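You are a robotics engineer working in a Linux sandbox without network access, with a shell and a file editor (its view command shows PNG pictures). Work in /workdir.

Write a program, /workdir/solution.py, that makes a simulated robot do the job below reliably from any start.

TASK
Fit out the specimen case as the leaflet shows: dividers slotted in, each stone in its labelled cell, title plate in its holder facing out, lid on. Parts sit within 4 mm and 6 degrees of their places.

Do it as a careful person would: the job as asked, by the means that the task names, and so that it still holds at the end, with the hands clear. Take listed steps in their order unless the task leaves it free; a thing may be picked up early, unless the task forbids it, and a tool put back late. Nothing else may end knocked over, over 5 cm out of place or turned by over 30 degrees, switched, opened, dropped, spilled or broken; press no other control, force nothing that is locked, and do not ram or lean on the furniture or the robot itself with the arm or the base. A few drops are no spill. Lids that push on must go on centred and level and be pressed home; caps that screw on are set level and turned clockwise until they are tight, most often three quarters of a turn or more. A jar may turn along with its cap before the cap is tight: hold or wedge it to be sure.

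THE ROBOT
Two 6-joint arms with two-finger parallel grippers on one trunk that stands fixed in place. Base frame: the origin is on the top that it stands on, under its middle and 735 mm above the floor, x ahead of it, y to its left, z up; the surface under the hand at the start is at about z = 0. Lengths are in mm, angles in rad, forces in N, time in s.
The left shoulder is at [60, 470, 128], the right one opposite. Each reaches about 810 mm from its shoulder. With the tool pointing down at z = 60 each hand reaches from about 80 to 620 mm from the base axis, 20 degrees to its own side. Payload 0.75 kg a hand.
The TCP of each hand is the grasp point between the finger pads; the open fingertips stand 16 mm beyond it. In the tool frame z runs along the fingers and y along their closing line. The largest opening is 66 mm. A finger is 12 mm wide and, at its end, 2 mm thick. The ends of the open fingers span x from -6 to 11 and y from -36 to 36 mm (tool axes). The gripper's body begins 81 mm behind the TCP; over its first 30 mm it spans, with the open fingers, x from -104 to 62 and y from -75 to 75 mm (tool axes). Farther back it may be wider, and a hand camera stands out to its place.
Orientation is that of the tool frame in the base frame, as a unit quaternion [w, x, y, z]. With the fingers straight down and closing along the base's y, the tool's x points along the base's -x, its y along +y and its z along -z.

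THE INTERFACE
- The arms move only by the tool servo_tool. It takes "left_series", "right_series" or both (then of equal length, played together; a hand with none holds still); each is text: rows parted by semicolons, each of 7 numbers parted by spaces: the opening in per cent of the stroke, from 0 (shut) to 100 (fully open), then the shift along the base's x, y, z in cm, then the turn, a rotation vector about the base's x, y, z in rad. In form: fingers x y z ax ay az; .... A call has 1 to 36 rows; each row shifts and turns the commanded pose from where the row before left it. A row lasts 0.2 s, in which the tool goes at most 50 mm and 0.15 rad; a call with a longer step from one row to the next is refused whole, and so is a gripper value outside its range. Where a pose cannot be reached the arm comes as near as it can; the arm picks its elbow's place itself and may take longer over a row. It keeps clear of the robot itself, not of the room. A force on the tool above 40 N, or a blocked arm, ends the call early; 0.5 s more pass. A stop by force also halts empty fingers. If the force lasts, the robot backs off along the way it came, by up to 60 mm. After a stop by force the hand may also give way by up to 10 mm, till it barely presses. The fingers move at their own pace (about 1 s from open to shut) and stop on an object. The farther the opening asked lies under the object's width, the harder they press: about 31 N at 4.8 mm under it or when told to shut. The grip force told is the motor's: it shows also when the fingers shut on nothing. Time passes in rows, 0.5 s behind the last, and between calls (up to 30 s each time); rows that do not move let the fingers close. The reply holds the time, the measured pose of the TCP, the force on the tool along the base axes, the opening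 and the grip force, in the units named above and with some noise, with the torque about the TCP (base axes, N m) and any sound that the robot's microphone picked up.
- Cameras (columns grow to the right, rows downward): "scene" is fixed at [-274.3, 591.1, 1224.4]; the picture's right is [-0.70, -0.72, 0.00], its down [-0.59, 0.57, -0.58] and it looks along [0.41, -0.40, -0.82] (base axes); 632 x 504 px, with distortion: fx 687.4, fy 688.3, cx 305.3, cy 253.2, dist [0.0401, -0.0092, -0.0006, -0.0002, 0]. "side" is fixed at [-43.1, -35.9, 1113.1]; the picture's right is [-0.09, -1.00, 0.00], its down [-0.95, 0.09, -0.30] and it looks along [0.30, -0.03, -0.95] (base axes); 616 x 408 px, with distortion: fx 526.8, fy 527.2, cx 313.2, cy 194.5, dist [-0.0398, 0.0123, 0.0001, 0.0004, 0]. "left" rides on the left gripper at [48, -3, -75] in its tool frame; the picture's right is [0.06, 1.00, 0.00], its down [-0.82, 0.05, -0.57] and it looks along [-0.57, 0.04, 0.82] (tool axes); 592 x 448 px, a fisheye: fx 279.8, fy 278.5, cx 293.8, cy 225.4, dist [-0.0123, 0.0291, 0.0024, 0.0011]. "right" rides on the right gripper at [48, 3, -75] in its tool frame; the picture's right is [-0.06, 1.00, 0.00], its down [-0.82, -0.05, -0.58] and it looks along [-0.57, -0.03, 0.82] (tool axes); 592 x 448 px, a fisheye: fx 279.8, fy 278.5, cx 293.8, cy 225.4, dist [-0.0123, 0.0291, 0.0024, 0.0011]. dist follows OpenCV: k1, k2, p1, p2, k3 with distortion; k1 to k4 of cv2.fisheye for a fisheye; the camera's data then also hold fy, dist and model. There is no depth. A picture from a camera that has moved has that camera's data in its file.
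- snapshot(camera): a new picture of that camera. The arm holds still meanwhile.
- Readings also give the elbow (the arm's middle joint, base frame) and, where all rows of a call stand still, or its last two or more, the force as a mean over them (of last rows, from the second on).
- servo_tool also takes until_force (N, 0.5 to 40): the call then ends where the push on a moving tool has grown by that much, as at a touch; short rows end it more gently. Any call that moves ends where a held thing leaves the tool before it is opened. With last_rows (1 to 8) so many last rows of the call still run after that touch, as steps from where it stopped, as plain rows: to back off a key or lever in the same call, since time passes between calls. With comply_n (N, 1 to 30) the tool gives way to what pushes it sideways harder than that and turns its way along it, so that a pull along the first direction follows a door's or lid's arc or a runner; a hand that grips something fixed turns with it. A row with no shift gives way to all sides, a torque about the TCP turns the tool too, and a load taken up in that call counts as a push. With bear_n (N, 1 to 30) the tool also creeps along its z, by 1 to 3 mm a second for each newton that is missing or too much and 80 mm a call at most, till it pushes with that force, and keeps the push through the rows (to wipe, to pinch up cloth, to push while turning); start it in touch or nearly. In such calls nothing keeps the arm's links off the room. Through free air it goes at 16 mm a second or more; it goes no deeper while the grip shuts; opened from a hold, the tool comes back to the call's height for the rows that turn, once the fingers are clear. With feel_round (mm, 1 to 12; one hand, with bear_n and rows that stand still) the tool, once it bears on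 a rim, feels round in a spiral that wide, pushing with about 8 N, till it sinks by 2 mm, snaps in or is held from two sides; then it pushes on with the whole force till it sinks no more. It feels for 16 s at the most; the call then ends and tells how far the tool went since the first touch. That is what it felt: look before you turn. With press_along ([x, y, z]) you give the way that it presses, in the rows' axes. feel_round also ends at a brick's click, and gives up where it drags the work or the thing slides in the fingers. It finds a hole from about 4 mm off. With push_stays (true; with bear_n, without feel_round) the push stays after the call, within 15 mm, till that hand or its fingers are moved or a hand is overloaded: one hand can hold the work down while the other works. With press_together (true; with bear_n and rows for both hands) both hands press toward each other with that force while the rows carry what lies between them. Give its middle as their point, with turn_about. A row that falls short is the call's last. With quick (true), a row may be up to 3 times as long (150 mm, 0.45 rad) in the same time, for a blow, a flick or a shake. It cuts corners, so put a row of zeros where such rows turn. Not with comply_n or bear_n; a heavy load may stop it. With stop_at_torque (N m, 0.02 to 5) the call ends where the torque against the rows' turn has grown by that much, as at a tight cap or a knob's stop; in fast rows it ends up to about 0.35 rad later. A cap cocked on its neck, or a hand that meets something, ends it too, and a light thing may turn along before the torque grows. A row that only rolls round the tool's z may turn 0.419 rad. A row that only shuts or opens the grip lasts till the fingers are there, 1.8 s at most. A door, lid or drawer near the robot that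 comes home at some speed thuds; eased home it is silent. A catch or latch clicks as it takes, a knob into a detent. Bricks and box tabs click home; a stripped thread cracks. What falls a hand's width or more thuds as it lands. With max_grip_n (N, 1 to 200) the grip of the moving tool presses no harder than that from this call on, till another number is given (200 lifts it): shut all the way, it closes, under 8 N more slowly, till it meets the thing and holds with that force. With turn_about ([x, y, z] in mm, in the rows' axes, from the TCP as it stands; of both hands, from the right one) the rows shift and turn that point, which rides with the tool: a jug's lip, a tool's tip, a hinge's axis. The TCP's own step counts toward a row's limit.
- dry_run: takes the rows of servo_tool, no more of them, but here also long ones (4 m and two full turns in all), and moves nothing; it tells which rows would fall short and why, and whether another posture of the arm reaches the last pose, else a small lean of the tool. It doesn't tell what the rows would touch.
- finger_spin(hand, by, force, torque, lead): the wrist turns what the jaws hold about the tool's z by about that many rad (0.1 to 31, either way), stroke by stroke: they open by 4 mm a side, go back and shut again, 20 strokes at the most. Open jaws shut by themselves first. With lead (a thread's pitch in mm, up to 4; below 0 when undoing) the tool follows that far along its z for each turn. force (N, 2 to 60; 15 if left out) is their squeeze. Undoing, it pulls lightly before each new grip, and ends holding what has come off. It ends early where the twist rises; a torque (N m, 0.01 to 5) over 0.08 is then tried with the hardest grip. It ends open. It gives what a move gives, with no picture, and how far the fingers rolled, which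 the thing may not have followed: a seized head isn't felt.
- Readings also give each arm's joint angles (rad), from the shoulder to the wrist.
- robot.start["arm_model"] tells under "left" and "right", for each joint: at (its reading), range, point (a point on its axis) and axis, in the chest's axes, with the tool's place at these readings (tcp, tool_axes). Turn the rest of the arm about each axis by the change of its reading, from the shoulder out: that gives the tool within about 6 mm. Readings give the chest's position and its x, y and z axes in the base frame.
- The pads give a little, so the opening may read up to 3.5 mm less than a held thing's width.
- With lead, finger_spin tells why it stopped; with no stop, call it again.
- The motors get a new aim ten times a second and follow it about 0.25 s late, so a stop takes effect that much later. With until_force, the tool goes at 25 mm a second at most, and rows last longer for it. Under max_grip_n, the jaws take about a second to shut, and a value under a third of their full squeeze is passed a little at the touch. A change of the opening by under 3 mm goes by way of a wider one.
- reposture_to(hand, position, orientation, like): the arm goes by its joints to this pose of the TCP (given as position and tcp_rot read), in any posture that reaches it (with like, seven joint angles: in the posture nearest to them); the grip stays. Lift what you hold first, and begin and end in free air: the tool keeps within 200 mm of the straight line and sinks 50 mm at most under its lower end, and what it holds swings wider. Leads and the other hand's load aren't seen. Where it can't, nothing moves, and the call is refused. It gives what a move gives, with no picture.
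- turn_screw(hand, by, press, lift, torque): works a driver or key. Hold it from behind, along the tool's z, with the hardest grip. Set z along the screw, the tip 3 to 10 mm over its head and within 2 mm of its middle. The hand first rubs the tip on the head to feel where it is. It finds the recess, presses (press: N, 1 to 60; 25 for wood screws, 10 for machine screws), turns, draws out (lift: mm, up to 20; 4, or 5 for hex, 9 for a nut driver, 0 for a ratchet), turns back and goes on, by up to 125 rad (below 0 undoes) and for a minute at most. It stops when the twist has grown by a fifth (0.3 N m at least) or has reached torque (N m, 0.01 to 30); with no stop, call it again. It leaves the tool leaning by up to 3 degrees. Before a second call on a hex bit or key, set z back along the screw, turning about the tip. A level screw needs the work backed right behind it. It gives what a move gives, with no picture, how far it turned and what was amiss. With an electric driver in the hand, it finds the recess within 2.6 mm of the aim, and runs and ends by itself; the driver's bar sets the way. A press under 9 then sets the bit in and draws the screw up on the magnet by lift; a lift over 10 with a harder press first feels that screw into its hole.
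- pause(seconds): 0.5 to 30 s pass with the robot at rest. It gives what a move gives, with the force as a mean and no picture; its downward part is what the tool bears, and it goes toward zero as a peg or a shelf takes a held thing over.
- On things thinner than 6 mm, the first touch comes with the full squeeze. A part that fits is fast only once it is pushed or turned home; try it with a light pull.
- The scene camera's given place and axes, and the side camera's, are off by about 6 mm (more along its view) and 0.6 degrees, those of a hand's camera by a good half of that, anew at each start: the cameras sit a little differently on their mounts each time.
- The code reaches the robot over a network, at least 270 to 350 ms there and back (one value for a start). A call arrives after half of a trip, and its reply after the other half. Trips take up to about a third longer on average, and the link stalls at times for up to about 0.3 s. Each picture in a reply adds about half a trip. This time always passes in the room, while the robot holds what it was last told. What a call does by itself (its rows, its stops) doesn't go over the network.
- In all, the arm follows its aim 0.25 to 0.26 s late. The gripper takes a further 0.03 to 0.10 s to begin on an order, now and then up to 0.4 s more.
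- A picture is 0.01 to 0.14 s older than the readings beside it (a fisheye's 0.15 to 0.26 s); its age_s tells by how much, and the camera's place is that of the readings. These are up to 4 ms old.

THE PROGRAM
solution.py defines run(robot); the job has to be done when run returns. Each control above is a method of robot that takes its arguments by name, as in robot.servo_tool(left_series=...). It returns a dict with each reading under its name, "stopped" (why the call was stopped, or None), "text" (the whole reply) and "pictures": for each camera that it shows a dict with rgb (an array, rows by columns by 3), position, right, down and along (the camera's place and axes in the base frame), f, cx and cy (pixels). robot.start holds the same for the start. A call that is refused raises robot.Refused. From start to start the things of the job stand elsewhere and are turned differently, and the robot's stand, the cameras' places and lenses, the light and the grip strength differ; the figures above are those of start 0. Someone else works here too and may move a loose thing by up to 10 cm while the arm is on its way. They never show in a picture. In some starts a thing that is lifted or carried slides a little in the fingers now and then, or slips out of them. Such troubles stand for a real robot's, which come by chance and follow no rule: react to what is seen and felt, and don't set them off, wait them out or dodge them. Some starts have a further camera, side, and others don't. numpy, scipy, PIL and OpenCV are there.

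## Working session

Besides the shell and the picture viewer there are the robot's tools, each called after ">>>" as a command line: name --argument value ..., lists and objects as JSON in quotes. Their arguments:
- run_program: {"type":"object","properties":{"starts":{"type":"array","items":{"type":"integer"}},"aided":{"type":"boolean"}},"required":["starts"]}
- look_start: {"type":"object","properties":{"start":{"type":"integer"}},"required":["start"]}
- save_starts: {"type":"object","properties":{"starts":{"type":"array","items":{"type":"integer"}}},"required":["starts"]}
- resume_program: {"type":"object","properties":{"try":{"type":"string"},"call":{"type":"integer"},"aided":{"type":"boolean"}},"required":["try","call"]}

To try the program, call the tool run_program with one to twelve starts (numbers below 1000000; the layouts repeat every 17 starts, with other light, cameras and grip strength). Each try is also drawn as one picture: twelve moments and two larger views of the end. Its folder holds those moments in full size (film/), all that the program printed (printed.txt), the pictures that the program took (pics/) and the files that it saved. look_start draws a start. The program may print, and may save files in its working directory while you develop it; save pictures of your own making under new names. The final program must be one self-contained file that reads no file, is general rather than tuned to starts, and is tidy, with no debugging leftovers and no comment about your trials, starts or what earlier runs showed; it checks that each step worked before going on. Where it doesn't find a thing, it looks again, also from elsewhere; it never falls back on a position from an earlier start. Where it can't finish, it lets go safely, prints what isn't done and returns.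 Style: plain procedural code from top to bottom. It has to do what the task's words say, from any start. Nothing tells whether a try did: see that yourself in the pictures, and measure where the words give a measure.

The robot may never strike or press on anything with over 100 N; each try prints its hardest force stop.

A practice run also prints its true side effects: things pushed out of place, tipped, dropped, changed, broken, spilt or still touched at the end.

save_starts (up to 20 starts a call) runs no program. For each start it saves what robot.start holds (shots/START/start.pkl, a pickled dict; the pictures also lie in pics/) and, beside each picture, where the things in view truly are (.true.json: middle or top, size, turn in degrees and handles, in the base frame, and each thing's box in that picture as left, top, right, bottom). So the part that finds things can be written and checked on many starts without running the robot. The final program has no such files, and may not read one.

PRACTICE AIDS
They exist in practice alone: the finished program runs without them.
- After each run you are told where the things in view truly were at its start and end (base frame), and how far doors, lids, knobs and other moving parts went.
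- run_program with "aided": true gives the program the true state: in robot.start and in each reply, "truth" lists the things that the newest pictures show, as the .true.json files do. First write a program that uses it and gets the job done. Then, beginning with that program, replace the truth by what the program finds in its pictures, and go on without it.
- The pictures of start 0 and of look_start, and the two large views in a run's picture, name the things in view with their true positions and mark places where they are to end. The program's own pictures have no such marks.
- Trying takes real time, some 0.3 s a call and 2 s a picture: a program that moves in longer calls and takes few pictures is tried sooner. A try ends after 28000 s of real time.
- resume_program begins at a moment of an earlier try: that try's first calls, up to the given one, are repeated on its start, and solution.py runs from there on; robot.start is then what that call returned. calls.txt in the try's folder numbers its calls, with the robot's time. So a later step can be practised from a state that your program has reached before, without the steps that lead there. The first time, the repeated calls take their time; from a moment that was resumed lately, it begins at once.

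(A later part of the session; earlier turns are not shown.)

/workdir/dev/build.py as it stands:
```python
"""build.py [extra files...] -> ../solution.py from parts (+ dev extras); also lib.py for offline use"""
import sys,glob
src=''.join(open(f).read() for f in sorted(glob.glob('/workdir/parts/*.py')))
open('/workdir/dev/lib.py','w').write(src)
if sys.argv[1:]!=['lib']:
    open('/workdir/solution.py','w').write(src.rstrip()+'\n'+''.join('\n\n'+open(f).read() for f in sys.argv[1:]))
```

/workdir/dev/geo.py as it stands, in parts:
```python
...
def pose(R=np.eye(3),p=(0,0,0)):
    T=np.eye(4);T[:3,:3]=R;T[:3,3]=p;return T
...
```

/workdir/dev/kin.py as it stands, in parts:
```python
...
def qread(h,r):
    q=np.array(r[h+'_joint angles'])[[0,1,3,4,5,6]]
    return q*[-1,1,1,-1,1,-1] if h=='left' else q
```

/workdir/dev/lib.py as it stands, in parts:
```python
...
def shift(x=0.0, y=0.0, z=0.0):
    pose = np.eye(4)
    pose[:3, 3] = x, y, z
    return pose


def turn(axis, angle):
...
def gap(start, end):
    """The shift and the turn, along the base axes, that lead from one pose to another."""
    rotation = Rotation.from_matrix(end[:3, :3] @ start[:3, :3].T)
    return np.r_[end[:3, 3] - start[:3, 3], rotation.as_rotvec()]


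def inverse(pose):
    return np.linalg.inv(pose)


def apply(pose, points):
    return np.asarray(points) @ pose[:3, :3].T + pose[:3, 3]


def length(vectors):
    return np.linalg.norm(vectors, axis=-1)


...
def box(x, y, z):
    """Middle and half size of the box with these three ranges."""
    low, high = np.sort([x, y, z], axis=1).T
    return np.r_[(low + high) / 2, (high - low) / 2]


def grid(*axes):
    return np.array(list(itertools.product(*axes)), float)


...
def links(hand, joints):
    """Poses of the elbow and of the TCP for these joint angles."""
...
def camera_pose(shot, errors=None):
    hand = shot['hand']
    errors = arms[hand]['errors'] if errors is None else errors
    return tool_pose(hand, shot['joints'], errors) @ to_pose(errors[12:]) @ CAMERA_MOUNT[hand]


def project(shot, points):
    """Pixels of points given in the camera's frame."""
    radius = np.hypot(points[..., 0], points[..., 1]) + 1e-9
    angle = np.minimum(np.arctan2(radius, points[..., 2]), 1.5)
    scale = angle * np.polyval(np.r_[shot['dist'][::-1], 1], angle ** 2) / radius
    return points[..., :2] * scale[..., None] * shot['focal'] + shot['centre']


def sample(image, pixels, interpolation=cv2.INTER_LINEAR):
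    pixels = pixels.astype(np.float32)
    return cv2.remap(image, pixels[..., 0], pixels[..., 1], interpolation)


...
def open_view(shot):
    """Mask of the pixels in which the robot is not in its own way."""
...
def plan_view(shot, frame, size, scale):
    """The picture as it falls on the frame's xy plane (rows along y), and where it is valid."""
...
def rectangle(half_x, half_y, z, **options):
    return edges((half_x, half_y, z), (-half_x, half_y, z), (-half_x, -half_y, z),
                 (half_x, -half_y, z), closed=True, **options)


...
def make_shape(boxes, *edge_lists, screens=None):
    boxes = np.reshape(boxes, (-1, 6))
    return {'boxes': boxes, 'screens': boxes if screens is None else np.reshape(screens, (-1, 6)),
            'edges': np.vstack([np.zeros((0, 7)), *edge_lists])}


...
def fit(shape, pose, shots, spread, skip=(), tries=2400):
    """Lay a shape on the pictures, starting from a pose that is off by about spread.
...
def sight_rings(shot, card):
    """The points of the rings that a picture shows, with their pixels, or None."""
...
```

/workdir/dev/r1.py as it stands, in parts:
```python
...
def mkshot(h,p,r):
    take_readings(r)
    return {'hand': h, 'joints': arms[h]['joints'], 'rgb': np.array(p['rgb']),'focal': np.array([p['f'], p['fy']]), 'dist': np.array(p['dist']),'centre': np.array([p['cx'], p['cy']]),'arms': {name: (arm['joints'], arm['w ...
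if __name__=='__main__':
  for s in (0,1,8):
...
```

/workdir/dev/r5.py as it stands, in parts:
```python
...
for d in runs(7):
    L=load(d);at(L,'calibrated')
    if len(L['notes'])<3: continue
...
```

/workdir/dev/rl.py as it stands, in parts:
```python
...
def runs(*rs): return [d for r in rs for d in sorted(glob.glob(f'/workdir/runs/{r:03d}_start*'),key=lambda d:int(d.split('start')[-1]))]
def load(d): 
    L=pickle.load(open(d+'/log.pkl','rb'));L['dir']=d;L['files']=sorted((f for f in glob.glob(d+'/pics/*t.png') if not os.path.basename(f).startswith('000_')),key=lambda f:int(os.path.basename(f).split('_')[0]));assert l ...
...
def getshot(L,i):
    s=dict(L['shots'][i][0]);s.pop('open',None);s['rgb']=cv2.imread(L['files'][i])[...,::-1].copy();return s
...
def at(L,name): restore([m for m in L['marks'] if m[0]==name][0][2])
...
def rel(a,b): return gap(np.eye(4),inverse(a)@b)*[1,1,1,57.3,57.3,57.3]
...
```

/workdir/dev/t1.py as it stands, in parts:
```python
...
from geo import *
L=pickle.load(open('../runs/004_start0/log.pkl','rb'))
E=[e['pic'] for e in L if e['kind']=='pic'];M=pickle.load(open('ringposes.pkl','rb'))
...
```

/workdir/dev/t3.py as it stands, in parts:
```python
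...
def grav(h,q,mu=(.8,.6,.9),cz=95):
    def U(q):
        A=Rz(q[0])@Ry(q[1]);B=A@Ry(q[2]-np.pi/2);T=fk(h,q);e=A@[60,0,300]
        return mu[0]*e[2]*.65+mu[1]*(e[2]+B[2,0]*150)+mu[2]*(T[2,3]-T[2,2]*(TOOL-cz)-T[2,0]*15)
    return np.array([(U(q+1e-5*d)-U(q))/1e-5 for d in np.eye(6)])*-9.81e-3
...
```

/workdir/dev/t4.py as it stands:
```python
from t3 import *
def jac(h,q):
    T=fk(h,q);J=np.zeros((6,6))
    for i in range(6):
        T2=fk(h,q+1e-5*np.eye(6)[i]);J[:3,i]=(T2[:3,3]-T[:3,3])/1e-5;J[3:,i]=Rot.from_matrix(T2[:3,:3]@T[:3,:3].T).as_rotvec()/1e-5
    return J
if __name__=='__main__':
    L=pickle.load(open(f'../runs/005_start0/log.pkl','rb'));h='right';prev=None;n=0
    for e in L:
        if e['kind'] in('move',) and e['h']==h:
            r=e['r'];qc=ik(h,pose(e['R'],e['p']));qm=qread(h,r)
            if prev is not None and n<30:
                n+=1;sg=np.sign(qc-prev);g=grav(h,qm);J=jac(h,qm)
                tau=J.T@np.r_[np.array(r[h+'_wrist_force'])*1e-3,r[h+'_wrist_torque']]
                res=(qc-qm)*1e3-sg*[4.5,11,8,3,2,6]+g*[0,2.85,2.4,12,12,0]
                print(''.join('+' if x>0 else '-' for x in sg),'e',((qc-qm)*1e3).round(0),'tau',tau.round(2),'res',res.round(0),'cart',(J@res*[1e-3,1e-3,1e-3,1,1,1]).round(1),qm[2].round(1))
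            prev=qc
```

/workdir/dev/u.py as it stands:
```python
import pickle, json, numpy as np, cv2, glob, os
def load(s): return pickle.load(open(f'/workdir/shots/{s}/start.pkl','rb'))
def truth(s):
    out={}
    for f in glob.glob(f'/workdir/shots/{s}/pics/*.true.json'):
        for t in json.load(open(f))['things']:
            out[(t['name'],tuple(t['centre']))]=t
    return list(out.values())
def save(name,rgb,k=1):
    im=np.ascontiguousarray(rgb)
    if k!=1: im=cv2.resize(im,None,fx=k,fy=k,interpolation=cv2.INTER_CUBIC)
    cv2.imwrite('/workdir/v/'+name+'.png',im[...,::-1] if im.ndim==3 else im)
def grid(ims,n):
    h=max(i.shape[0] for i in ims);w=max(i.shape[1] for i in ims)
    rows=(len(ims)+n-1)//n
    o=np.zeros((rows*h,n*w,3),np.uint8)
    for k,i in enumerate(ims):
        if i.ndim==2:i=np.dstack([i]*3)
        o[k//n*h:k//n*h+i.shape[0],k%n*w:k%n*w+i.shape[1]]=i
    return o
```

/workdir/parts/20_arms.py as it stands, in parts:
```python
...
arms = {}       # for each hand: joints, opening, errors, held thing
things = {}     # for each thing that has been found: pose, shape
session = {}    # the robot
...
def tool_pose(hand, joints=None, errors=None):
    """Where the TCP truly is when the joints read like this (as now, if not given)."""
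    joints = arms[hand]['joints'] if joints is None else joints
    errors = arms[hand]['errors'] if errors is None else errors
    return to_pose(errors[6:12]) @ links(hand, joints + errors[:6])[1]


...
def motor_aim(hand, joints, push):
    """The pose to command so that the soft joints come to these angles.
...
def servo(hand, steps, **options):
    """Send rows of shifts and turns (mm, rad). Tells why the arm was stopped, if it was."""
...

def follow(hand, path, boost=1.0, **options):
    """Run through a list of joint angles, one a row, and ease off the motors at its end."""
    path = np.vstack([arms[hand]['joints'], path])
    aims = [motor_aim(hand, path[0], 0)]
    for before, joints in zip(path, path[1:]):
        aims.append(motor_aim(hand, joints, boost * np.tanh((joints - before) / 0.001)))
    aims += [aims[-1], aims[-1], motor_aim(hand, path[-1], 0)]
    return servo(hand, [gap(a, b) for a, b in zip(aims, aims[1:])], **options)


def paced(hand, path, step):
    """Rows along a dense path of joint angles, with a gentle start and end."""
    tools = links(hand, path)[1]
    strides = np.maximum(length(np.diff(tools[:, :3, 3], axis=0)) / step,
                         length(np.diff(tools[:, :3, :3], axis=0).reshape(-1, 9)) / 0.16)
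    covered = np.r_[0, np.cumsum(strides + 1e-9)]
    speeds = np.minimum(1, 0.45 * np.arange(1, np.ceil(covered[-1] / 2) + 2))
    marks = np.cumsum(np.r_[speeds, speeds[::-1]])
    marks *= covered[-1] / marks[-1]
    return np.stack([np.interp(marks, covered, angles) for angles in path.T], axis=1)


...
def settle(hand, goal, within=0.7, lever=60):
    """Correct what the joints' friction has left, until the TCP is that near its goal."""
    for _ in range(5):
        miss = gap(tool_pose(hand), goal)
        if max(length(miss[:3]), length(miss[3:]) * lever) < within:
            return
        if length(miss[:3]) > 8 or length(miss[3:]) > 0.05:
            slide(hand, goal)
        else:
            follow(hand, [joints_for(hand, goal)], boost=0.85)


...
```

```bash
cd /workdir/dev; cat > r6.py <<'EOF'
from rl import *
def jac(h,q):
    T=links(h,q)[1];return np.array([gap(T,links(h,q+1e-5*d)[1])/1e-5 for d in np.eye(6)]).T
N=[n for d in runs(8) for n in load(d)['notes']]
for m in range(8):
    E=np.array([e for k,G,e in N if k==m]);X=np.array([e@jac('right',G).T*[1e-3,1e-3,1e-3,1,1,1] for k,G,e in N if k==m])
    print(m,len(E),'pos',np.sqrt((X[...,:3]**2).sum(2).mean(0)),'rot',np.sqrt((X[...,3:]**2).sum(2).mean(0)),'joints',np.sqrt((E[:,2:]**2).mean((0,1))).round(1))
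EOF
python r6.py
```

```text
0 9 pos [2.6  2.47 1.36 1.89 3.65] rot [5.53 7.06 5.77 7.4  6.93] joints [1.1 3.3 6.9 2.4 9.  2.9]
1 9 pos [4.1  2.83 2.69 1.62 2.4 ] rot [6.1  7.64 8.62 6.31 5.81] joints [1.1 2.3 4.  3.  5.8 4.1]
2 9 pos [3.67 2.89 2.32 2.   2.11] rot [9.62 6.57 4.85 5.49 6.52] joints [1.7 2.6 3.6 2.3 3.8 3.3]
3 9 pos [5.67 3.19 1.46 1.36 2.11] rot [11.8   7.66  4.72  4.65  5.86] joints [1.  2.4 4.4 2.8 3.4 3.6]
4 9 pos [5.73 2.47 2.45 2.11 2.67] rot [11.55  5.83  5.94  5.6   5.35] joints [1.5 4.5 6.9 2.1 4.9 2.8]
5 9 pos [2.74 1.88 1.29 2.17 2.33] rot [7.1  6.96 3.93 6.94 5.7 ] joints [1.4 3.  4.7 2.4 3.7 3.3]
6 9 pos [2.24 2.27 1.28 1.46 1.84] rot [6.39 7.2  5.67 4.97 5.08] joints [1.4 3.5 4.5 1.8 4.6 4. ]
7 9 pos [2.27 1.7  1.5  1.61 1.94] rot [5.8  5.37 5.35 4.34 5.23] joints [1.3 2.2 4.5 3.4 5.4 2.5]
```

```bash
cd /workdir; cd dev; cat > r7.py <<'EOF'
from rl import *
from r6 import jac
for d in runs(8)[:2]:
  L=load(d);at(L,'end')
  for k,(m,G,E) in enumerate(L['notes']):
    if m in (0,2) and k<16:
        print(m,G)
        for i in range(5):
            c=L['calls'][1+5*k+i];rows=np.array([r.split() for r in c[1]['right_series'].split(';')],float)[:,1:]*[10,10,10,1,1,1]
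            J=jac('right',G);F=np.r_[np.array(c[2].get('right_mean force',c[2]['right_wrist_force']))*1e-3,c[2]['right_wrist_torque']]
            print('  peak',(np.linalg.solve(J,rows[0])*1e3).round(0) if i else '','\te',E[i].round(0),(J@E[i]/1e3)[:3].round(1),np.array(c[2]['right_wrist_force']))
EOF
python r7.py | tail -48
```

```text
0 [ 0.97  0.86  0.55 -0.08  1.87 -0.53]
  peak  	e [ -3.   7. -13.   7.  10.  -1.] [ 0.3 -0.1  0.1] [ -7.5 -11.3  -4.1]
  peak [ -5.  14. -18.   8.  11.  -2.] 	e [ -0.   9. -13.  -1.   9.  -1.] [ 0.3 -0.1 -0.9] [-10.3 -14.   -4.7]
  peak [ -1.  16. -18.  -3.  11.  -3.] 	e [ -0.  -5.  12.   1. -11.  -1.] [ 0.1  0.2 -0.7] [ -8.3 -11.7  -4.3]
  peak [ -1. -12.  17.   2. -12.  -2.] 	e [ 0. -4. -4. -4.  1.  0.] [ 0.6 -0.1  3.4] [-7.1 -9.4 -5.1]
  peak [  1. -13.  -4.  -5.   0.   2.] 	e [  0.  -0. -15.   0.  18.   1.] [-1.1 -0.9  4.6] [13.8 19.5  3.8]
2 [1.   0.55 1.11 0.04 1.66 0.25]
  peak  	e [ 2.  3. -3.  3. -1. -2.] [-0.9  1.7 -0.8] [2.7 2.4 0.3]
  peak [ 2.  3. -3.  3. -1. -2.] 	e [ 3.  3. -2.  2. -4. -2.] [-0.7  1.8 -1. ] [-3.7 -8.7 -2.9]
  peak [ 3.  3. -2.  2. -4. -2.] 	e [ 1.  2.  0.  2.  3. -1.] [-1.1 -0.  -0.8] [-2.9 -5.5 -1. ]
  peak [ 1.  2.  0.  2.  3. -1.] 	e [-0.  3.  0. -2. -3. -3.] [ 0.6  0.3 -1.6] [ -6.2 -11.8  -1.9]
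  peak [ 0.  3.  0. -2. -3. -2.] 	e [ 0. -0.  2. -3. -3. -2.] [ 0.5 -0.  -0.5] [ -6.9 -11.1  -2.3]
0 [ 1.19  0.42  1.36 -0.39  1.4   1.72]
  peak  	e [ 2.  4. -3.  1.  4. -1.] [-1.   0.3 -1. ] [ 0.3 -0.4 -1.5]
  peak [ 4. 10. -7.  2.  5. -2.] 	e [ 0.  3. -1.  4. -5.  1.] [-0.4  1.4 -1.7] [-3.9 -9.4 -2.9]
  peak [ 0.  9. -4.  5. -6.  2.] 	e [ 0.  2.  5. -1. -4.  1.] [-0.1 -0.4 -2.3] [ -3.8 -10.5  -2.6]
  peak [ 1.  8.  8. -2. -4.  3.] 	e [ 1.  3. -4. -3. 12.  1.] [-0.3 -1.4  0.2] [3.1 5.5 2.4]
  peak [ 3.  8. -8. -4. 13.  4.] 	e [  0.  -2.   3.  -2. -10.   1.] [ 0.5  1.3 -0.1] [-4.  -9.5 -2.7]
2 [ 1.22  0.2   1.71 -0.49  1.15  1.5 ]
  peak  	e [ 6.  0. -2. -0. 10.  6.] [-2.1 -0.1  0.6] [ 0.9  1.1 -2.1]
  peak [ 6.  0. -2. -0. 10.  6.] 	e [ 5.  2. -4.  1. -0.  5.] [-1.7  2.3  0.4] [-0.4 -2.8 -3.9]
  peak [ 5.  2. -4.  1. -0.  5.] 	e [-1.  2. -4.  1. -0. -3.] [0.8 0.7 0.2] [-0.1 -4.5 -2. ]
  peak [-1.  2. -4.  1. -0. -3.] 	e [-1.  2.  2. -1. -2. -1.] [ 0.6 -0.6 -1.4] [-2.6 -6.8 -3.2]
  peak [-1.  2.  2. -1. -1. -1.] 	e [-2.  2.  2.  1.  1. -3.] [ 0.4 -1.1 -1.5] [-0.4 -1.6  1.7]
0 [ 0.96  0.51  1.16 -0.04  1.45  1.21]
  peak  	e [-1. -3.  2. -2.  2.  2.] [ 0.2 -1.1  0.9] [4.7 6.6 0.9]
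  peak [-3. -9.  6. -3.  2.  5.] 	e [-1. -1. -4. -3.  3.  0.] [ 0.8 -0.2  1.8] [ 2.1  4.2 -0.2]
  peak [-2. -6. -7. -4.  4.  2.] 	e [ -1.  -1.   1.  -1. -10.   0.] [1.5 1.1 0.3] [-1.3 -3.6 -2.5]
  peak [ -3.  -5.   3.  -1. -11.   0.] 	e [ 1. -1.  1.  2.  7.  1.] [-1.6 -0.9  0.2] [6.  9.8 2.3]
  peak [ 3. -6.  4.  3.  8.  4.] 	e [ 1.  1. -2.  2. -2. -3.] [-0.2  0.9 -0.1] [ 2.2  2.4 -0.8]
2 [ 1.11  0.44  1.35 -0.44  1.54  2.01]
  peak  	e [-5.  3. -5.  2.  3. -8.] [ 1.6 -0.6 -0. ] [-0.9 -0.6 -0.9]
  peak [-5.  3. -5.  1.  3. -8.] 	e [-4.  2. -4.  2.  2. -8.] [ 1.4 -0.7 -0.2] [-3.4 -7.  -2.5]
  peak [-4.  2. -4.  1.  2. -8.] 	e [ 4.  4.  1. -2. -2.  5.] [-0.9  0.8 -1.8] [-4.3 -9.2 -2.8]
  peak [ 4.  4.  1. -2. -1.  5.] 	e [ 4.  3.  3. -3. -3.  4.] [-1.   0.6 -1.9] [-4.6 -9.  -1.2]
  peak [ 4.  3.  3. -3. -2.  4.] 	e [ 4. -1.  4. -2. -3.  5.] [-1.3  0.6 -0.4] [-3.5 -8.3  0.4]
0 [1.   0.38 1.38 0.15 1.43 1.27]
  peak  	e [ -2.   7. -10.  -3.  -0.  -0.] [ 2.6  1.6 -0.3] [-2.7 -3.9 -3.1]
  peak [ -4.  13. -15.  -4.  -0.  -1.] 	e [-3.  4.  1.  3. -2. -1.] [ 0.7 -0.2 -2.2] [-2.  -2.7  0.1]
  peak [-5. 10.  4.  4. -2. -3.] 	e [-1. -1.  3. -2. -3. -0.] [ 0.6 -0.6 -0.4] [-6.1 -9.8 -1.7]
  peak [-3. -6.  7. -3. -4. -1.] 	e [-1. -2.  1.  0. 10. -1.] [-1.  -2.   0.9] [3.5 4.4 2. ]
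  peak [-2. -8.  4.  1. 11. -3.] 	e [-2. -1. -1.  2. -2. -1.] [0.7 0.3 0.8] [0.7 1.6 0. ]
2 [0.97 0.26 1.55 0.05 1.37 0.76]
  peak  	e [-1.  3.  6.  5. -7. -6.] [-0.6 -0.  -2.9] [0.  3.  0.6]
  peak [-1.  3.  6.  5. -7. -6.] 	e [ 0.  2.  6.  4. -1. -4.] [-1.4 -0.6 -2.5] [3.8 5.2 1.8]
  peak [ 0.  2.  6.  4. -1. -4.] 	e [-1.  2.  4. -0. -1. -0.] [-0.1 -1.  -2.2] [0.7 1.9 2.4]
  peak [-1.  3.  4. -0. -1. -0.] 	e [ 0.  1. -3. -1. -1.  4.] [0.7 0.7 0.6] [2.  4.1 2.4]
  peak [ 0.  0. -3. -1. -1.  3.] 	e [ 0.  1. -4. -1.  0.  4.] [0.7 0.8 0.8] [-0.1  1.5  1.2]
```

```bash
cd /workdir/dev; cat > r8.py <<'EOF'
from t4 import *
for s in (0,1):
    L=pickle.load(open(f'../runs/005_start{s}/log.pkl','rb'));h='right';D=[];prev=None
    for e in L:
        if e['kind']=='move' and e['h']==h:
            r=e['r'];qc=ik(h,pose(e['R'],e['p']));qm=qread(h,r)
            if prev is not None:
                J=jac(h,qm);tau=J.T@np.r_[np.array(r[h+'_wrist_force'])*1e-3,r[h+'_wrist_torque']]
                D.append(((qc-qm)*1e3,np.sign(qc-prev),grav(h,qm),tau,J))
            prev=qc
    e,sg,g,tau,J=[np.array(x) for x in zip(*D)];R=np.zeros_like(e)
    for i in range(6):
        A=np.c_[sg[:,i],g[:,i],sg[:,i]*abs(g[:,i])];x=np.linalg.lstsq(A,e[:,i],rcond=1e-4)[0];R[:,i]=e[:,i]-A@x
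        y=np.linalg.lstsq(A,tau[:,i],rcond=1e-4)[0];rt=tau[:,i]-A@y
        print(i,x.round(1),R[:,i].std().round(1),'tau',y.round(2),rt.std().round(2),'corr',np.corrcoef(rt,R[:,i])[0,1].round(2))
    X=np.einsum('nij,nj->ni',J,R)*[1e-3,1e-3,1e-3,1,1,1];print(X.std(0).round(2));print(np.corrcoef(R.T).round(1))
    print(np.sort(np.linalg.norm(X[:,:3],axis=1)).round(1)[::4],np.sort(np.linalg.norm(X[:,3:],axis=1)).round(1)[::4])
EOF
python r8.py
```

```text
0 [4. 0. 0.] 1.7 tau [-0.23  0.    0.  ] 0.51 corr -0.17
1 [ 2.8 -2.8  1.1] 3.1 tau [ 0.52  0.06 -0.16] 1.59 corr 0.06
2 [13.3 -2.2 -1.2] 5.8 tau [ 6.6   0.03 -2.53] 1.2 corr 0.09
3 [  3.1 -14.8  -1.4] 2.4 tau [ 0.01 -0.19 -0.98] 0.17 corr 0.03
4 [  0.5 -11.4   5.1] 4.1 tau [ 0.26 -0.68 -0.61] 2.02 corr -0.01
5 [ 6.7 23.5 12.3] 3.4 tau [-0.13  0.08  0.09] 0.04 corr 0.01
[0.79 0.75 1.   2.54 2.24 2.57]
[[ 1.  -0.1  0.  -0.4 -0.   0.6]
 [-0.1  1.  -0.8  0.1  0.7  0.1]
 [ 0.  -0.8  1.  -0.  -0.8 -0.2]
 [-0.4  0.1 -0.   1.  -0.1 -0.5]
 [-0.   0.7 -0.8 -0.1  1.   0.2]
 [ 0.6  0.1 -0.2 -0.5  0.2  1. ]]
[0.5 0.6 0.6 0.7 0.9 1.2 1.3 1.4 1.5 1.6 1.7 1.8 2.  2.4] [0.8 1.2 2.2 2.7 3.  3.3 3.6 3.9 4.3 4.6 5.3 5.6 6.5 8.5]
0 [3.7 0.  0. ] 2.9 tau [-0.13  0.    0.  ] 0.43 corr -0.03
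1 [ 5.6 -2.9  0.8] 3.7 tau [-0.03  0.06  0.02] 1.42 corr 0.15
2 [-8.  -2.7  4.2] 5.4 tau [ 4.05  0.01 -1.91] 1.15 corr 0.02
3 [  2.1 -10.1   5.3] 2.5 tau [-0.03  0.09 -0.27] 0.22 corr 0.12
4 [ 1.5 -1.7  4.4] 3.9 tau [0.09 0.37 2.13] 2.37 corr -0.07
5 [  5.2 -11.6  44. ] 4.0 tau [-0.11 -0.36  0.04] 0.04 corr -0.15
[0.83 0.99 1.4  2.78 2.77 2.53]
[[ 1.   0.2  0.  -0.3 -0.2  0.7]
 [ 0.2  1.  -0.7 -0.   0.5  0.3]
 [ 0.  -0.7  1.   0.  -0.8 -0.2]
 [-0.3 -0.   0.   1.   0.  -0.3]
 [-0.2  0.5 -0.8  0.   1.   0.1]
 [ 0.7  0.3 -0.2 -0.3  0.1  1. ]]
[0.1 0.7 0.8 1.  1.1 1.2 1.4 1.6 1.7 1.9 2.2 2.4 2.7 3.7] [1.3 1.8 2.3 2.9 3.5 3.9 4.3 4.4 4.6 5.  5.4 5.5 6.3 8.1]
```

```bash
cd /workdir/parts; python - <<'EOF'
s=open('20_arms.py').read()
a=s.index("def follow(");b=s.index("def paced(")
s=s[:a]+'''def follow(hand, path, boost=1.0, **options):
    """Run through a list of joint angles, one a row, and ease off the motors at its end."""
    arm = arms[hand]
    aims = [motor_aim(hand, arm['aimed'], 0)]
    for before, joints in zip([arm['joints'], *path], path):
        aims.append(motor_aim(hand, joints, boost * np.clip((joints - before) / 0.002, -1, 1)))
    aims += [aims[-1], aims[-1], motor_aim(hand, path[-1], 0)]
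    stopped = servo(hand, [gap(a, b) for a, b in zip(aims, aims[1:])], **options)
    # A small miss is partly chance, so only half of it is put down to the aim.
    miss = gap(tool_pose(hand), tool_pose(hand, path[-1]))
    by_chance = not stopped and length(miss[:3]) < 3.5
    arm['aimed'] = (arm['joints'] + path[-1]) / 2 if by_chance else arm['joints']
    return stopped


'''+s[b:]
s=s.replace("boost=0.85)","boost=0.7)")
open('20_arms.py','w').write(s)
EOF
cd ../dev; python build.py lib; cat > m1.py <<'EOF'
from rl import *
from r1 import mkshot
L=load(runs(7)[0]);at(L,'calibrated');things.clear();card=session['card'];case=card@shift(3.1)
S7=[getshot(L,i) for i in range(32)]
L4=pickle.load(open('../runs/004_start0/log.pkl','rb'))
S=[mkshot(e['c'],e['pic'],e['r']) for e in L4 if e['kind']=='pic']
def tile(x,F,w,h,s=.125,gam=.6,lab=''):
    im,_=plan_view(x,F,(w,h),s);im=(255*(im/255.)**gam).astype(np.uint8);H,W=im.shape[:2]
    for a in range(-200,200,5):
        x=int(W/2+a/s);y=int(H/2+a/s);l=30 if a==0 else 12 if a%10==0 else 6
        cv2.line(im,(x,0),(x,l),(0,255,255));cv2.line(im,(0,y),(l,y),(0,255,255));cv2.line(im,(x,H),(x,H-l),(0,255,255));cv2.line(im,(W,y),(W-l,y),(0,255,255))
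    return cv2.putText(im,str(lab),(15,35),0,.7,(255,0,255),2)
FRONT=np.array([[0,0,1,0],[-1,0,0,0],[0,-1,0,0],[0,0,0,1.]])
TOP=np.array([[0,-1,0,0],[-1,0,0,0],[0,0,-1,0],[0,0,0,1.]])
if __name__=='__main__':
    for k in (0,2,3,4,6,25): 
        g=sight_rings(S[k],card);print(k,g and rel(card,g['pose']))
    u.save('a',u.grid([tile(S[k],case@shift(-108,0,20)@FRONT,100,60,lab=k) for k in (4,5)]+[tile(S[k],case@shift(-105,0,30)@TOP,100,40,lab=k) for k in (0,3)],2))
EOF
python m1.py
```

```text
0 [-0.35  0.3  -0.42  0.05 -0.01 -0.02]
2 [ 0.45  0.29 -0.04  0.1  -0.06 -0.01]
3 [ 0.15  0.1  -0.11  0.07  0.08  0.14]
4 [-0.28  0.19 -0.17  0.11  0.12  0.04]
6 [-0.12  0.41 -0.1  -0.09 -0.24 -0.09]
25 [-0.06  0.69  0.28  0.28 -0.16  0.16]
```

View /workdir/v/a.png

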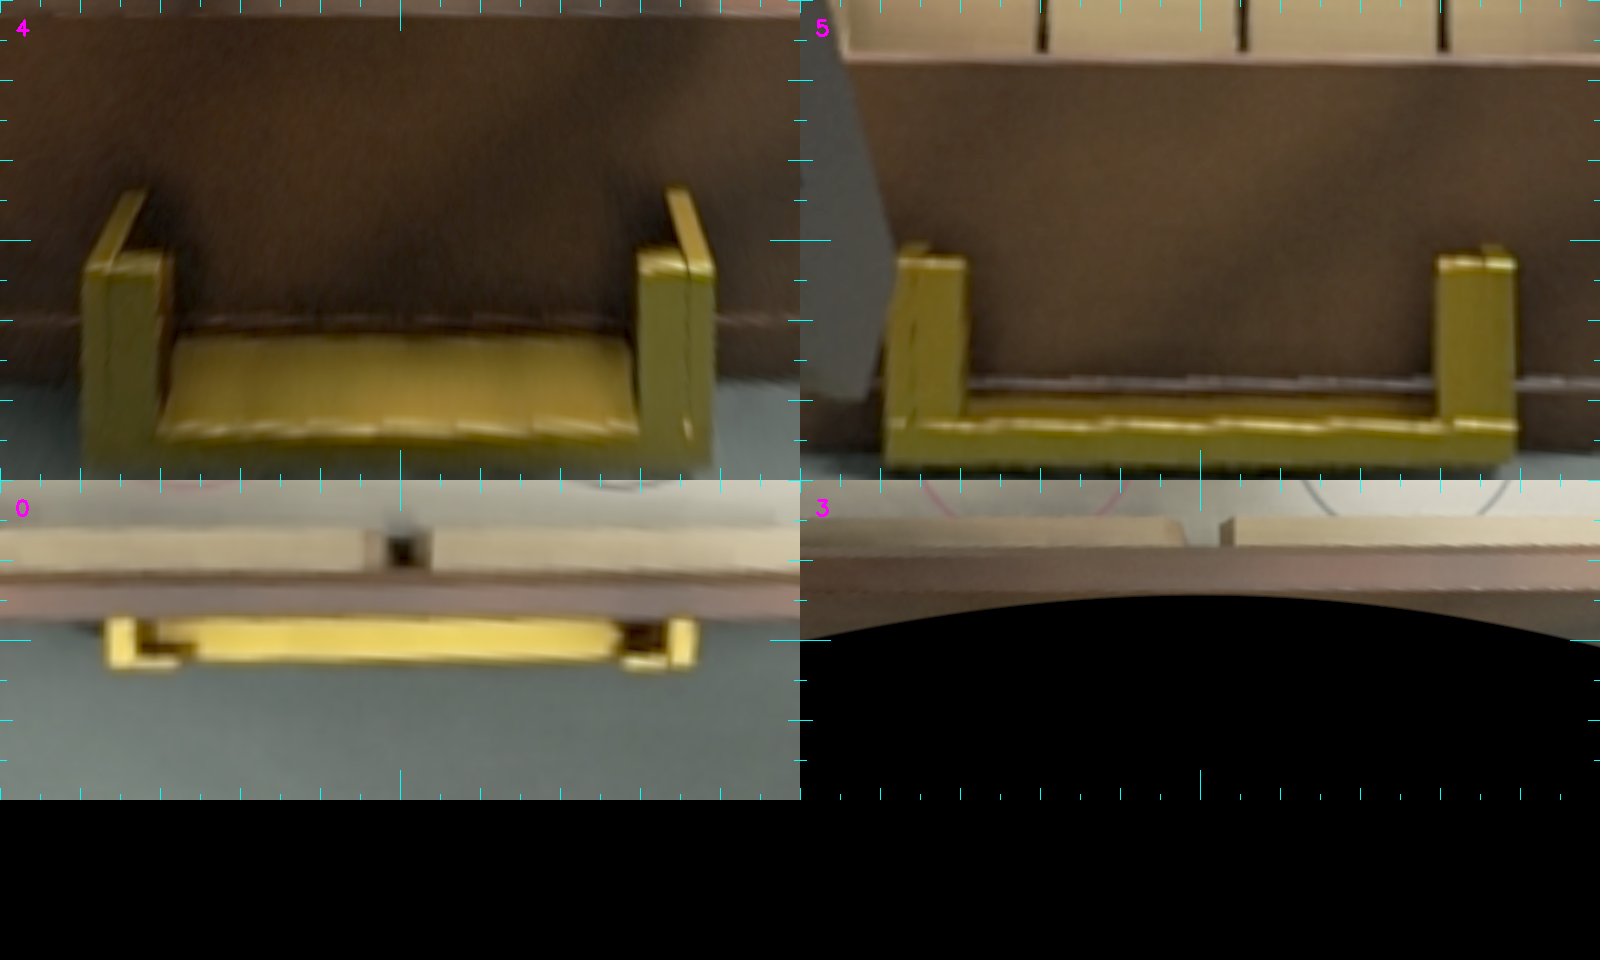

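```bash
cd /workdir/dev; cat > m2.py <<'EOF'
from m1 import *
def section(shots,F,u0,u1,z0,z1,along,S=14,span=35):
    """rays of picture edges in F's xz plane, averaged over y in along"""
    from scipy.signal import find_peaks
    from scipy.ndimage import gaussian_filter1d
    im=np.full((int((z1-z0)*S),int((u1-u0)*S),3),255,np.uint8)
    for a in range(int(u0),int(u1)):
        if a%5==0: cv2.line(im,(int((a-u0)*S),0),(int((a-u0)*S),im.shape[0]),(220,220,220));cv2.putText(im,str(a),(int((a-u0)*S)-10,12),0,.4,(0,0,0))
    for z in range(int(z0),int(z1)):
        if z%5==0: cv2.line(im,(0,int((z1-z)*S)),(im.shape[1],int((z1-z)*S)),(220,220,220));cv2.putText(im,str(z),(0,int((z1-z)*S)),0,.4,(0,0,0))
    for n,x in enumerate(shots):
        C=inverse(F)@camera_pose(x);cu,_,cz=C[:3,3]
        mid=np.array([(u0+u1)/2,(z0+z1)/2])-[cu,cz];a0=np.arctan2(mid[1],mid[0]);D=np.linalg.norm(mid)
        a=a0+np.arange(-span,span,.05)/D
        X=(cu+np.cos(a)*D)[:,None,None]*np.array([1,0,0])+(cz+np.sin(a)*D)[:,None,None]*np.array([0,0,1])+np.array(along)[None,:,None]*np.array([0,1,0])
        uv=project(x,apply(inverse(C),X));vis=sample(open_view(x),uv,cv2.INTER_NEAREST).all(1)
        g=sample(x['rgb'].astype(np.float32)/255,uv,cv2.INTER_CUBIC).mean(1)
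        dg=length(gaussian_filter1d(g,4,order=1,axis=0))/(g.mean(1)+.05)/1.7
        for i in find_peaks(dg,height=.004,prominence=.003)[0]:
            if not vis[i]: continue
            p=[np.array([cu+np.cos(a[i])*r-u0,z1-(cz+np.sin(a[i])*r)])*S*16 for r in (D-60,D+60)]
            col=[(255,0,0),(0,160,0),(0,0,255),(200,0,200),(0,170,170),(200,150,0),(0,0,0),(120,120,120)][n%8]
            cv2.line(im,tuple(p[0].astype(int).tolist()),tuple(p[1].astype(int).tolist()),col,1,cv2.LINE_AA,4)
    return im
if __name__=='__main__':
    P=shift(245,-80,25)
    a=u.grid([tile(S[k],P@FRONT,90,46,lab=k) for k in (13,14)]+[tile(S7[k],P@shift(z=12)@TOP,90,46,lab=k) for k in (8,15)],2)
    u.save('a',a)
    u.save('b',np.hstack([section([S[13],S[14],S[15],S7[8],S7[15],S7[13],S7[10]],shift(245,-80,0),-20,20,0,50,np.linspace(-14,-6,9)),
      section([S[0],S[4],S[5],S7[8],S[27]],case,-120,-90,-15,35,np.linspace(31,35,9)),section([S[0],S[4],S[5],S7[8],S[27]],case,-120,-90,-15,35,np.linspace(37,38.5,5))]))
EOF
python m2.py >/dev/null
```

```text
(no output)
```

View /workdir/v/a.png

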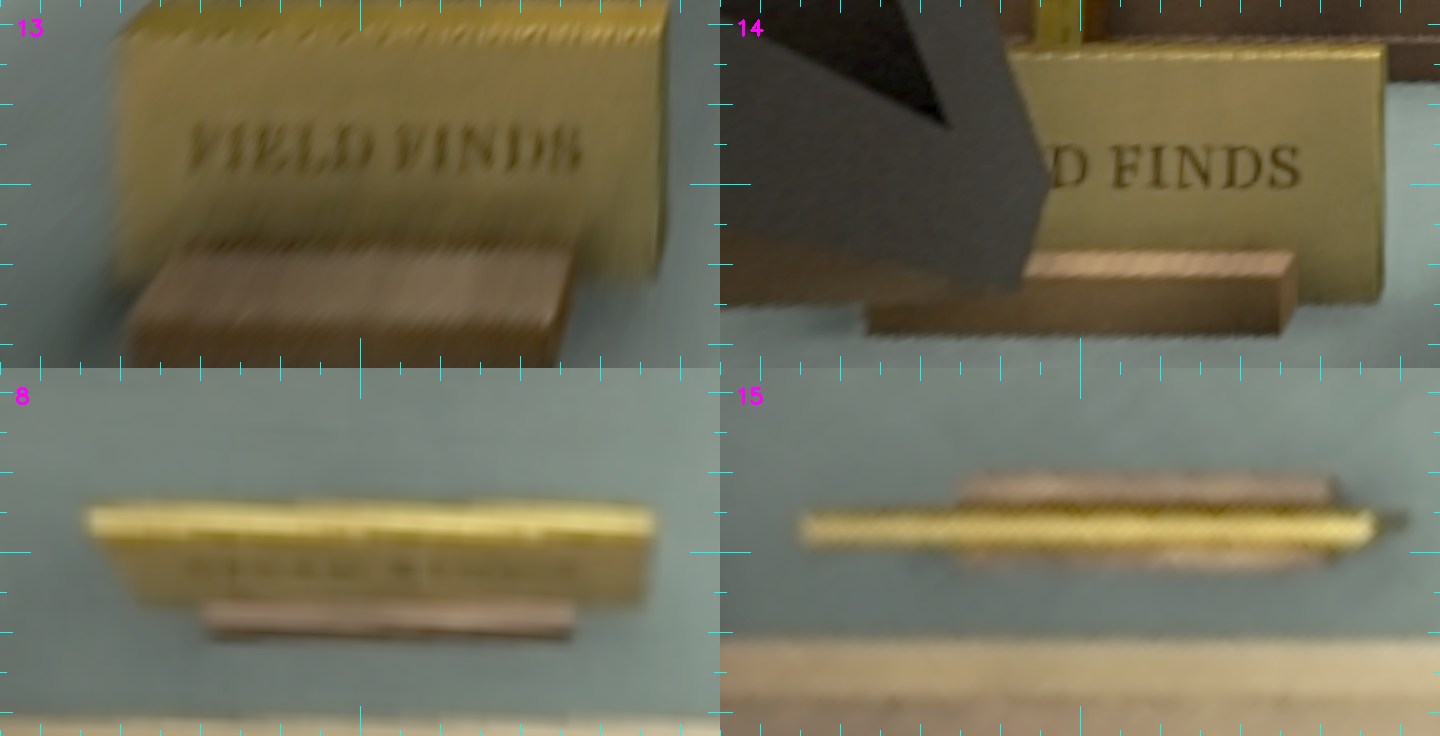

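View /workdir/v/b.png

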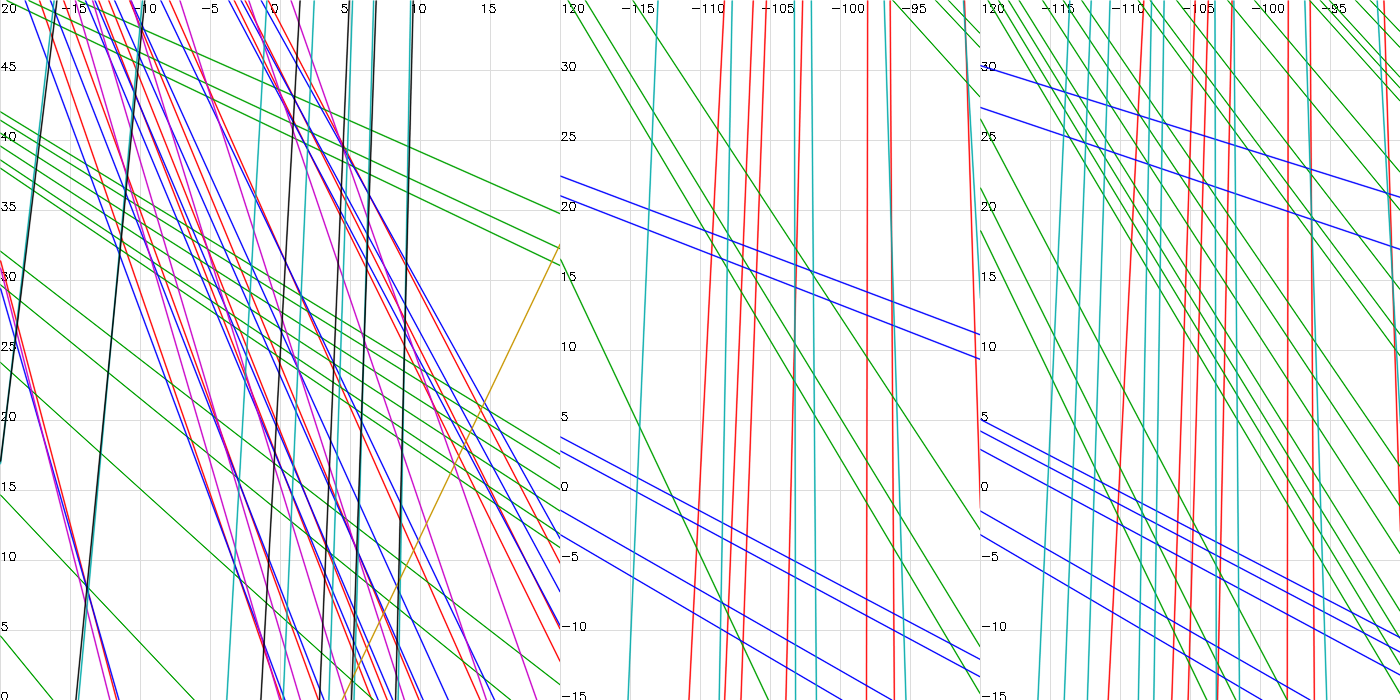

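```bash
cd /workdir/dev; cat > m3.py <<'EOF'
from m2 import *
shape=make_shape([box((-95,95),(-126,126),(-8,0))],rectangle(95,126,0),rectangle(83,114,0),screens=[])
x=S[29];best=(0,)
for a in range(70,100,5):
  for px in (400,415,430,445):
    for py in (385,400,415,430):
      T,sh,c=fit(shape,shift(px,py,18)@turn('z',np.radians(a)),[S[29]],(6,6,1,1,1,2),tries=600)
      if c>best[0]:best=(c,T)
V=[S[29],S[30],S[31],S[32],S7[3],S7[4],S7[5]]
T,sh,c=fit(shape,best[1],V,(3,3,3,2,2,1));print(vec(T),sh,c)
u.save('b',np.hstack([section(V,T,-105,-75,-15,15,np.linspace(-20,20,9),span=22),section(V,T@turn('z',np.pi/2),-135,-105,-15,15,np.linspace(-20,20,9),span=22),section(V,T@turn('z',np.pi/2),105,135,-15,15,np.linspace(-20,20,9),span=22)]))
ims=[]
for k in (31,30,32):
    e=camera_pose(S[k])[:3,3]-T[:3,3];F=shift(*T[:3,3])@turn('z',np.arctan2(-e[1],-e[0]));print(np.degrees(np.arctan2(e[2],np.hypot(*e[:2]))),length(e))
    ims.append(tile(S[k],F@shift(z=8)@FRONT,40,50,lab=k))
ims.append(tile(S7[4],T@shift(z=20)@TOP,40,50))
u.save('a',np.vstack([u.grid(ims,4),cv2.resize(cv2.imread('/workdir/v/b.png')[...,::-1],(1280,427))]))
EOF
python m3.py
```

```text
[457.01 378.59  19.64   0.42   0.92  80.88] 0.6448638146922852 430.76902821444645
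39.66569154234651 234.4680742599635
55.68232388596686 198.54238745227954
60.00247647818257 181.61310960189235
```

View /workdir/v/a.png

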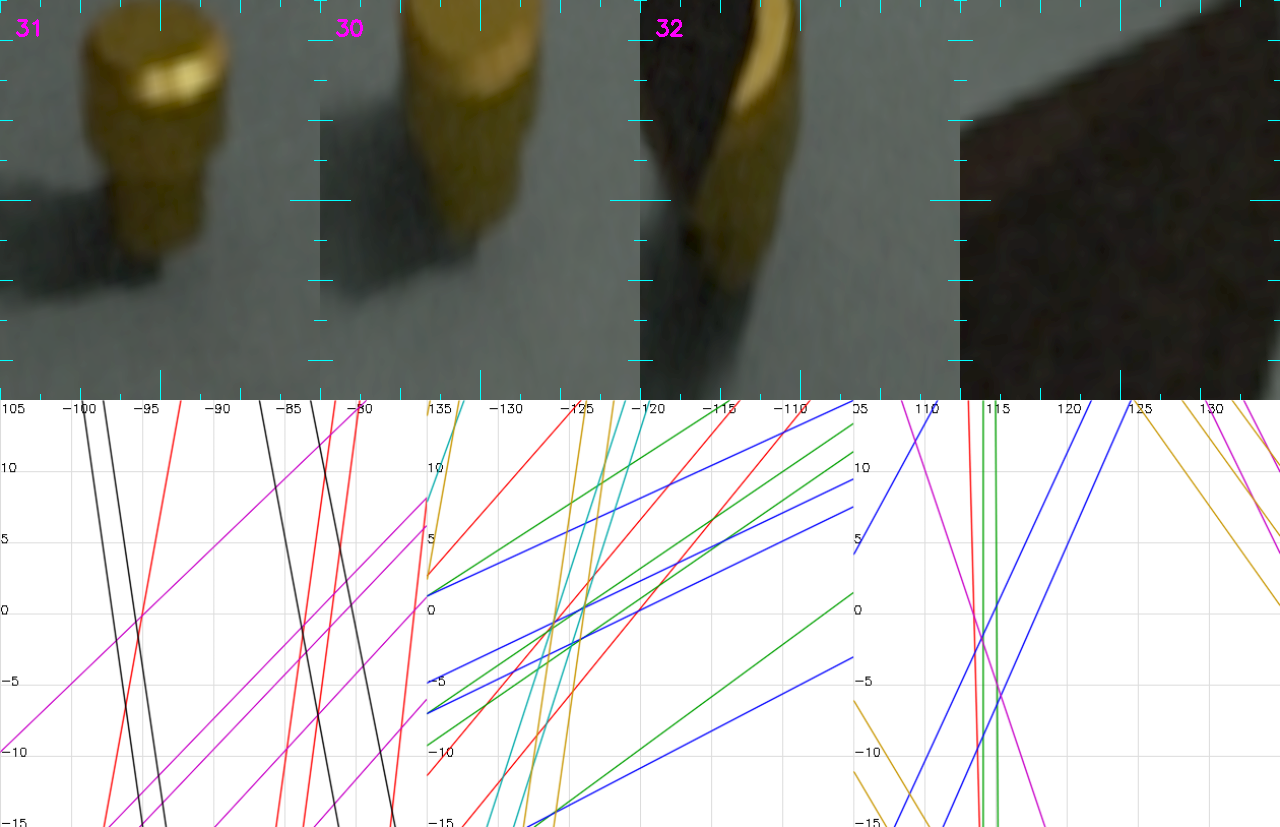

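```bash
cd /workdir/dev; sed -i 's/^T,sh,c=fit(shape,best\[1\],V,(3,3,3,2,2,1))/T,sh,c=fit(shape,best[1]@shift(0,-10,-1),V,(3,3,3,2,2,1))/' m3.py; python - <<'EOF'
s=open('m3.py').read()
s=s[:s.index("ims=[]")]+'''
for k,x in enumerate(V):
    C=inverse(T)@camera_pose(x);print(k,C[:3,3].round())
ims=[]
for k in (31,30):
    e=camera_pose(S[k])[:3,3]-T[:3,3];F=shift(*T[:3,3])@turn('z',np.arctan2(-e[1],-e[0]));print(np.degrees(np.arctan2(e[2],np.hypot(*e[:2]))),length(e))
    ims.append(tile(S[k],F@shift(z=8)@FRONT,30,52.5,lab=k))
u.save('a',np.hstack([u.grid(ims,2),cv2.imread('/workdir/v/b.png')[...,::-1]]))
'''
open('m3.py','w').write(s)
EOF
python m3.py
```

```text
[468.59 376.8   19.34   0.21   0.99  80.95] 0.804193982365363 543.6351320789854
0 [-46. 117. 278.]
1 [  5. 126. 163.]
2 [ -3. 194. 147.]
3 [ 68.  72. 157.]
4 [ 23. -16. 304.]
5 [133. -70. 305.]
6 [-141.   51.  299.]
37.963327228861345 243.78817437750084
53.03829024777555 205.60534906931105
```

View /workdir/v/a.png

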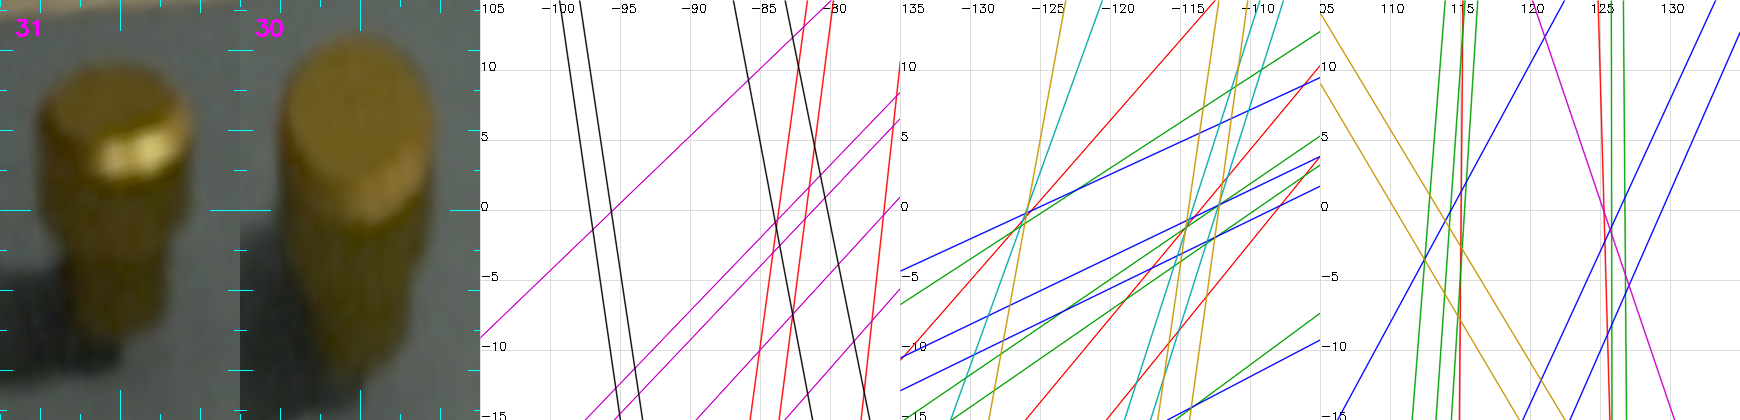

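```bash
cd /workdir
cd dev; cat > s1.py <<'EOF'
from rl import *
TOP=np.array([[0,-1,0,0],[-1,0,0,0],[0,0,-1,0],[0,0,0,1.]])
def truthof(d): return {t['name']:t for t in u.truth(int(d.split('start')[-1])%17)}
if __name__=='__main__':
  rows={n:[] for n in ('pyrite cube','quartz crystal','fossil ammonite','obsidian stone','rose quartz','sulphur lump')}
  for d in runs(7):
    L=load(d);at(L,'calibrated');S=[getshot(L,i) for i in range(16)];T=truthof(d)
    for n in rows:
        c=T[n]['centre'];V=[]
        for x in S:
            im,v=plan_view(x,shift(*c)@TOP,(72,72),.75)
            if v[24:72,24:72].all(): V.append((length(camera_pose(x)[:3,3]-c),im))
        V.sort(key=lambda v:v[0]);rows[n]+=[np.uint8(v[1]) for v in (V+[(0,im*0)]*2)[:2]]
  u.save('a',u.grid(sum(rows.values(),[]),18))
EOF
python s1.py
```

```text
(no output)
```

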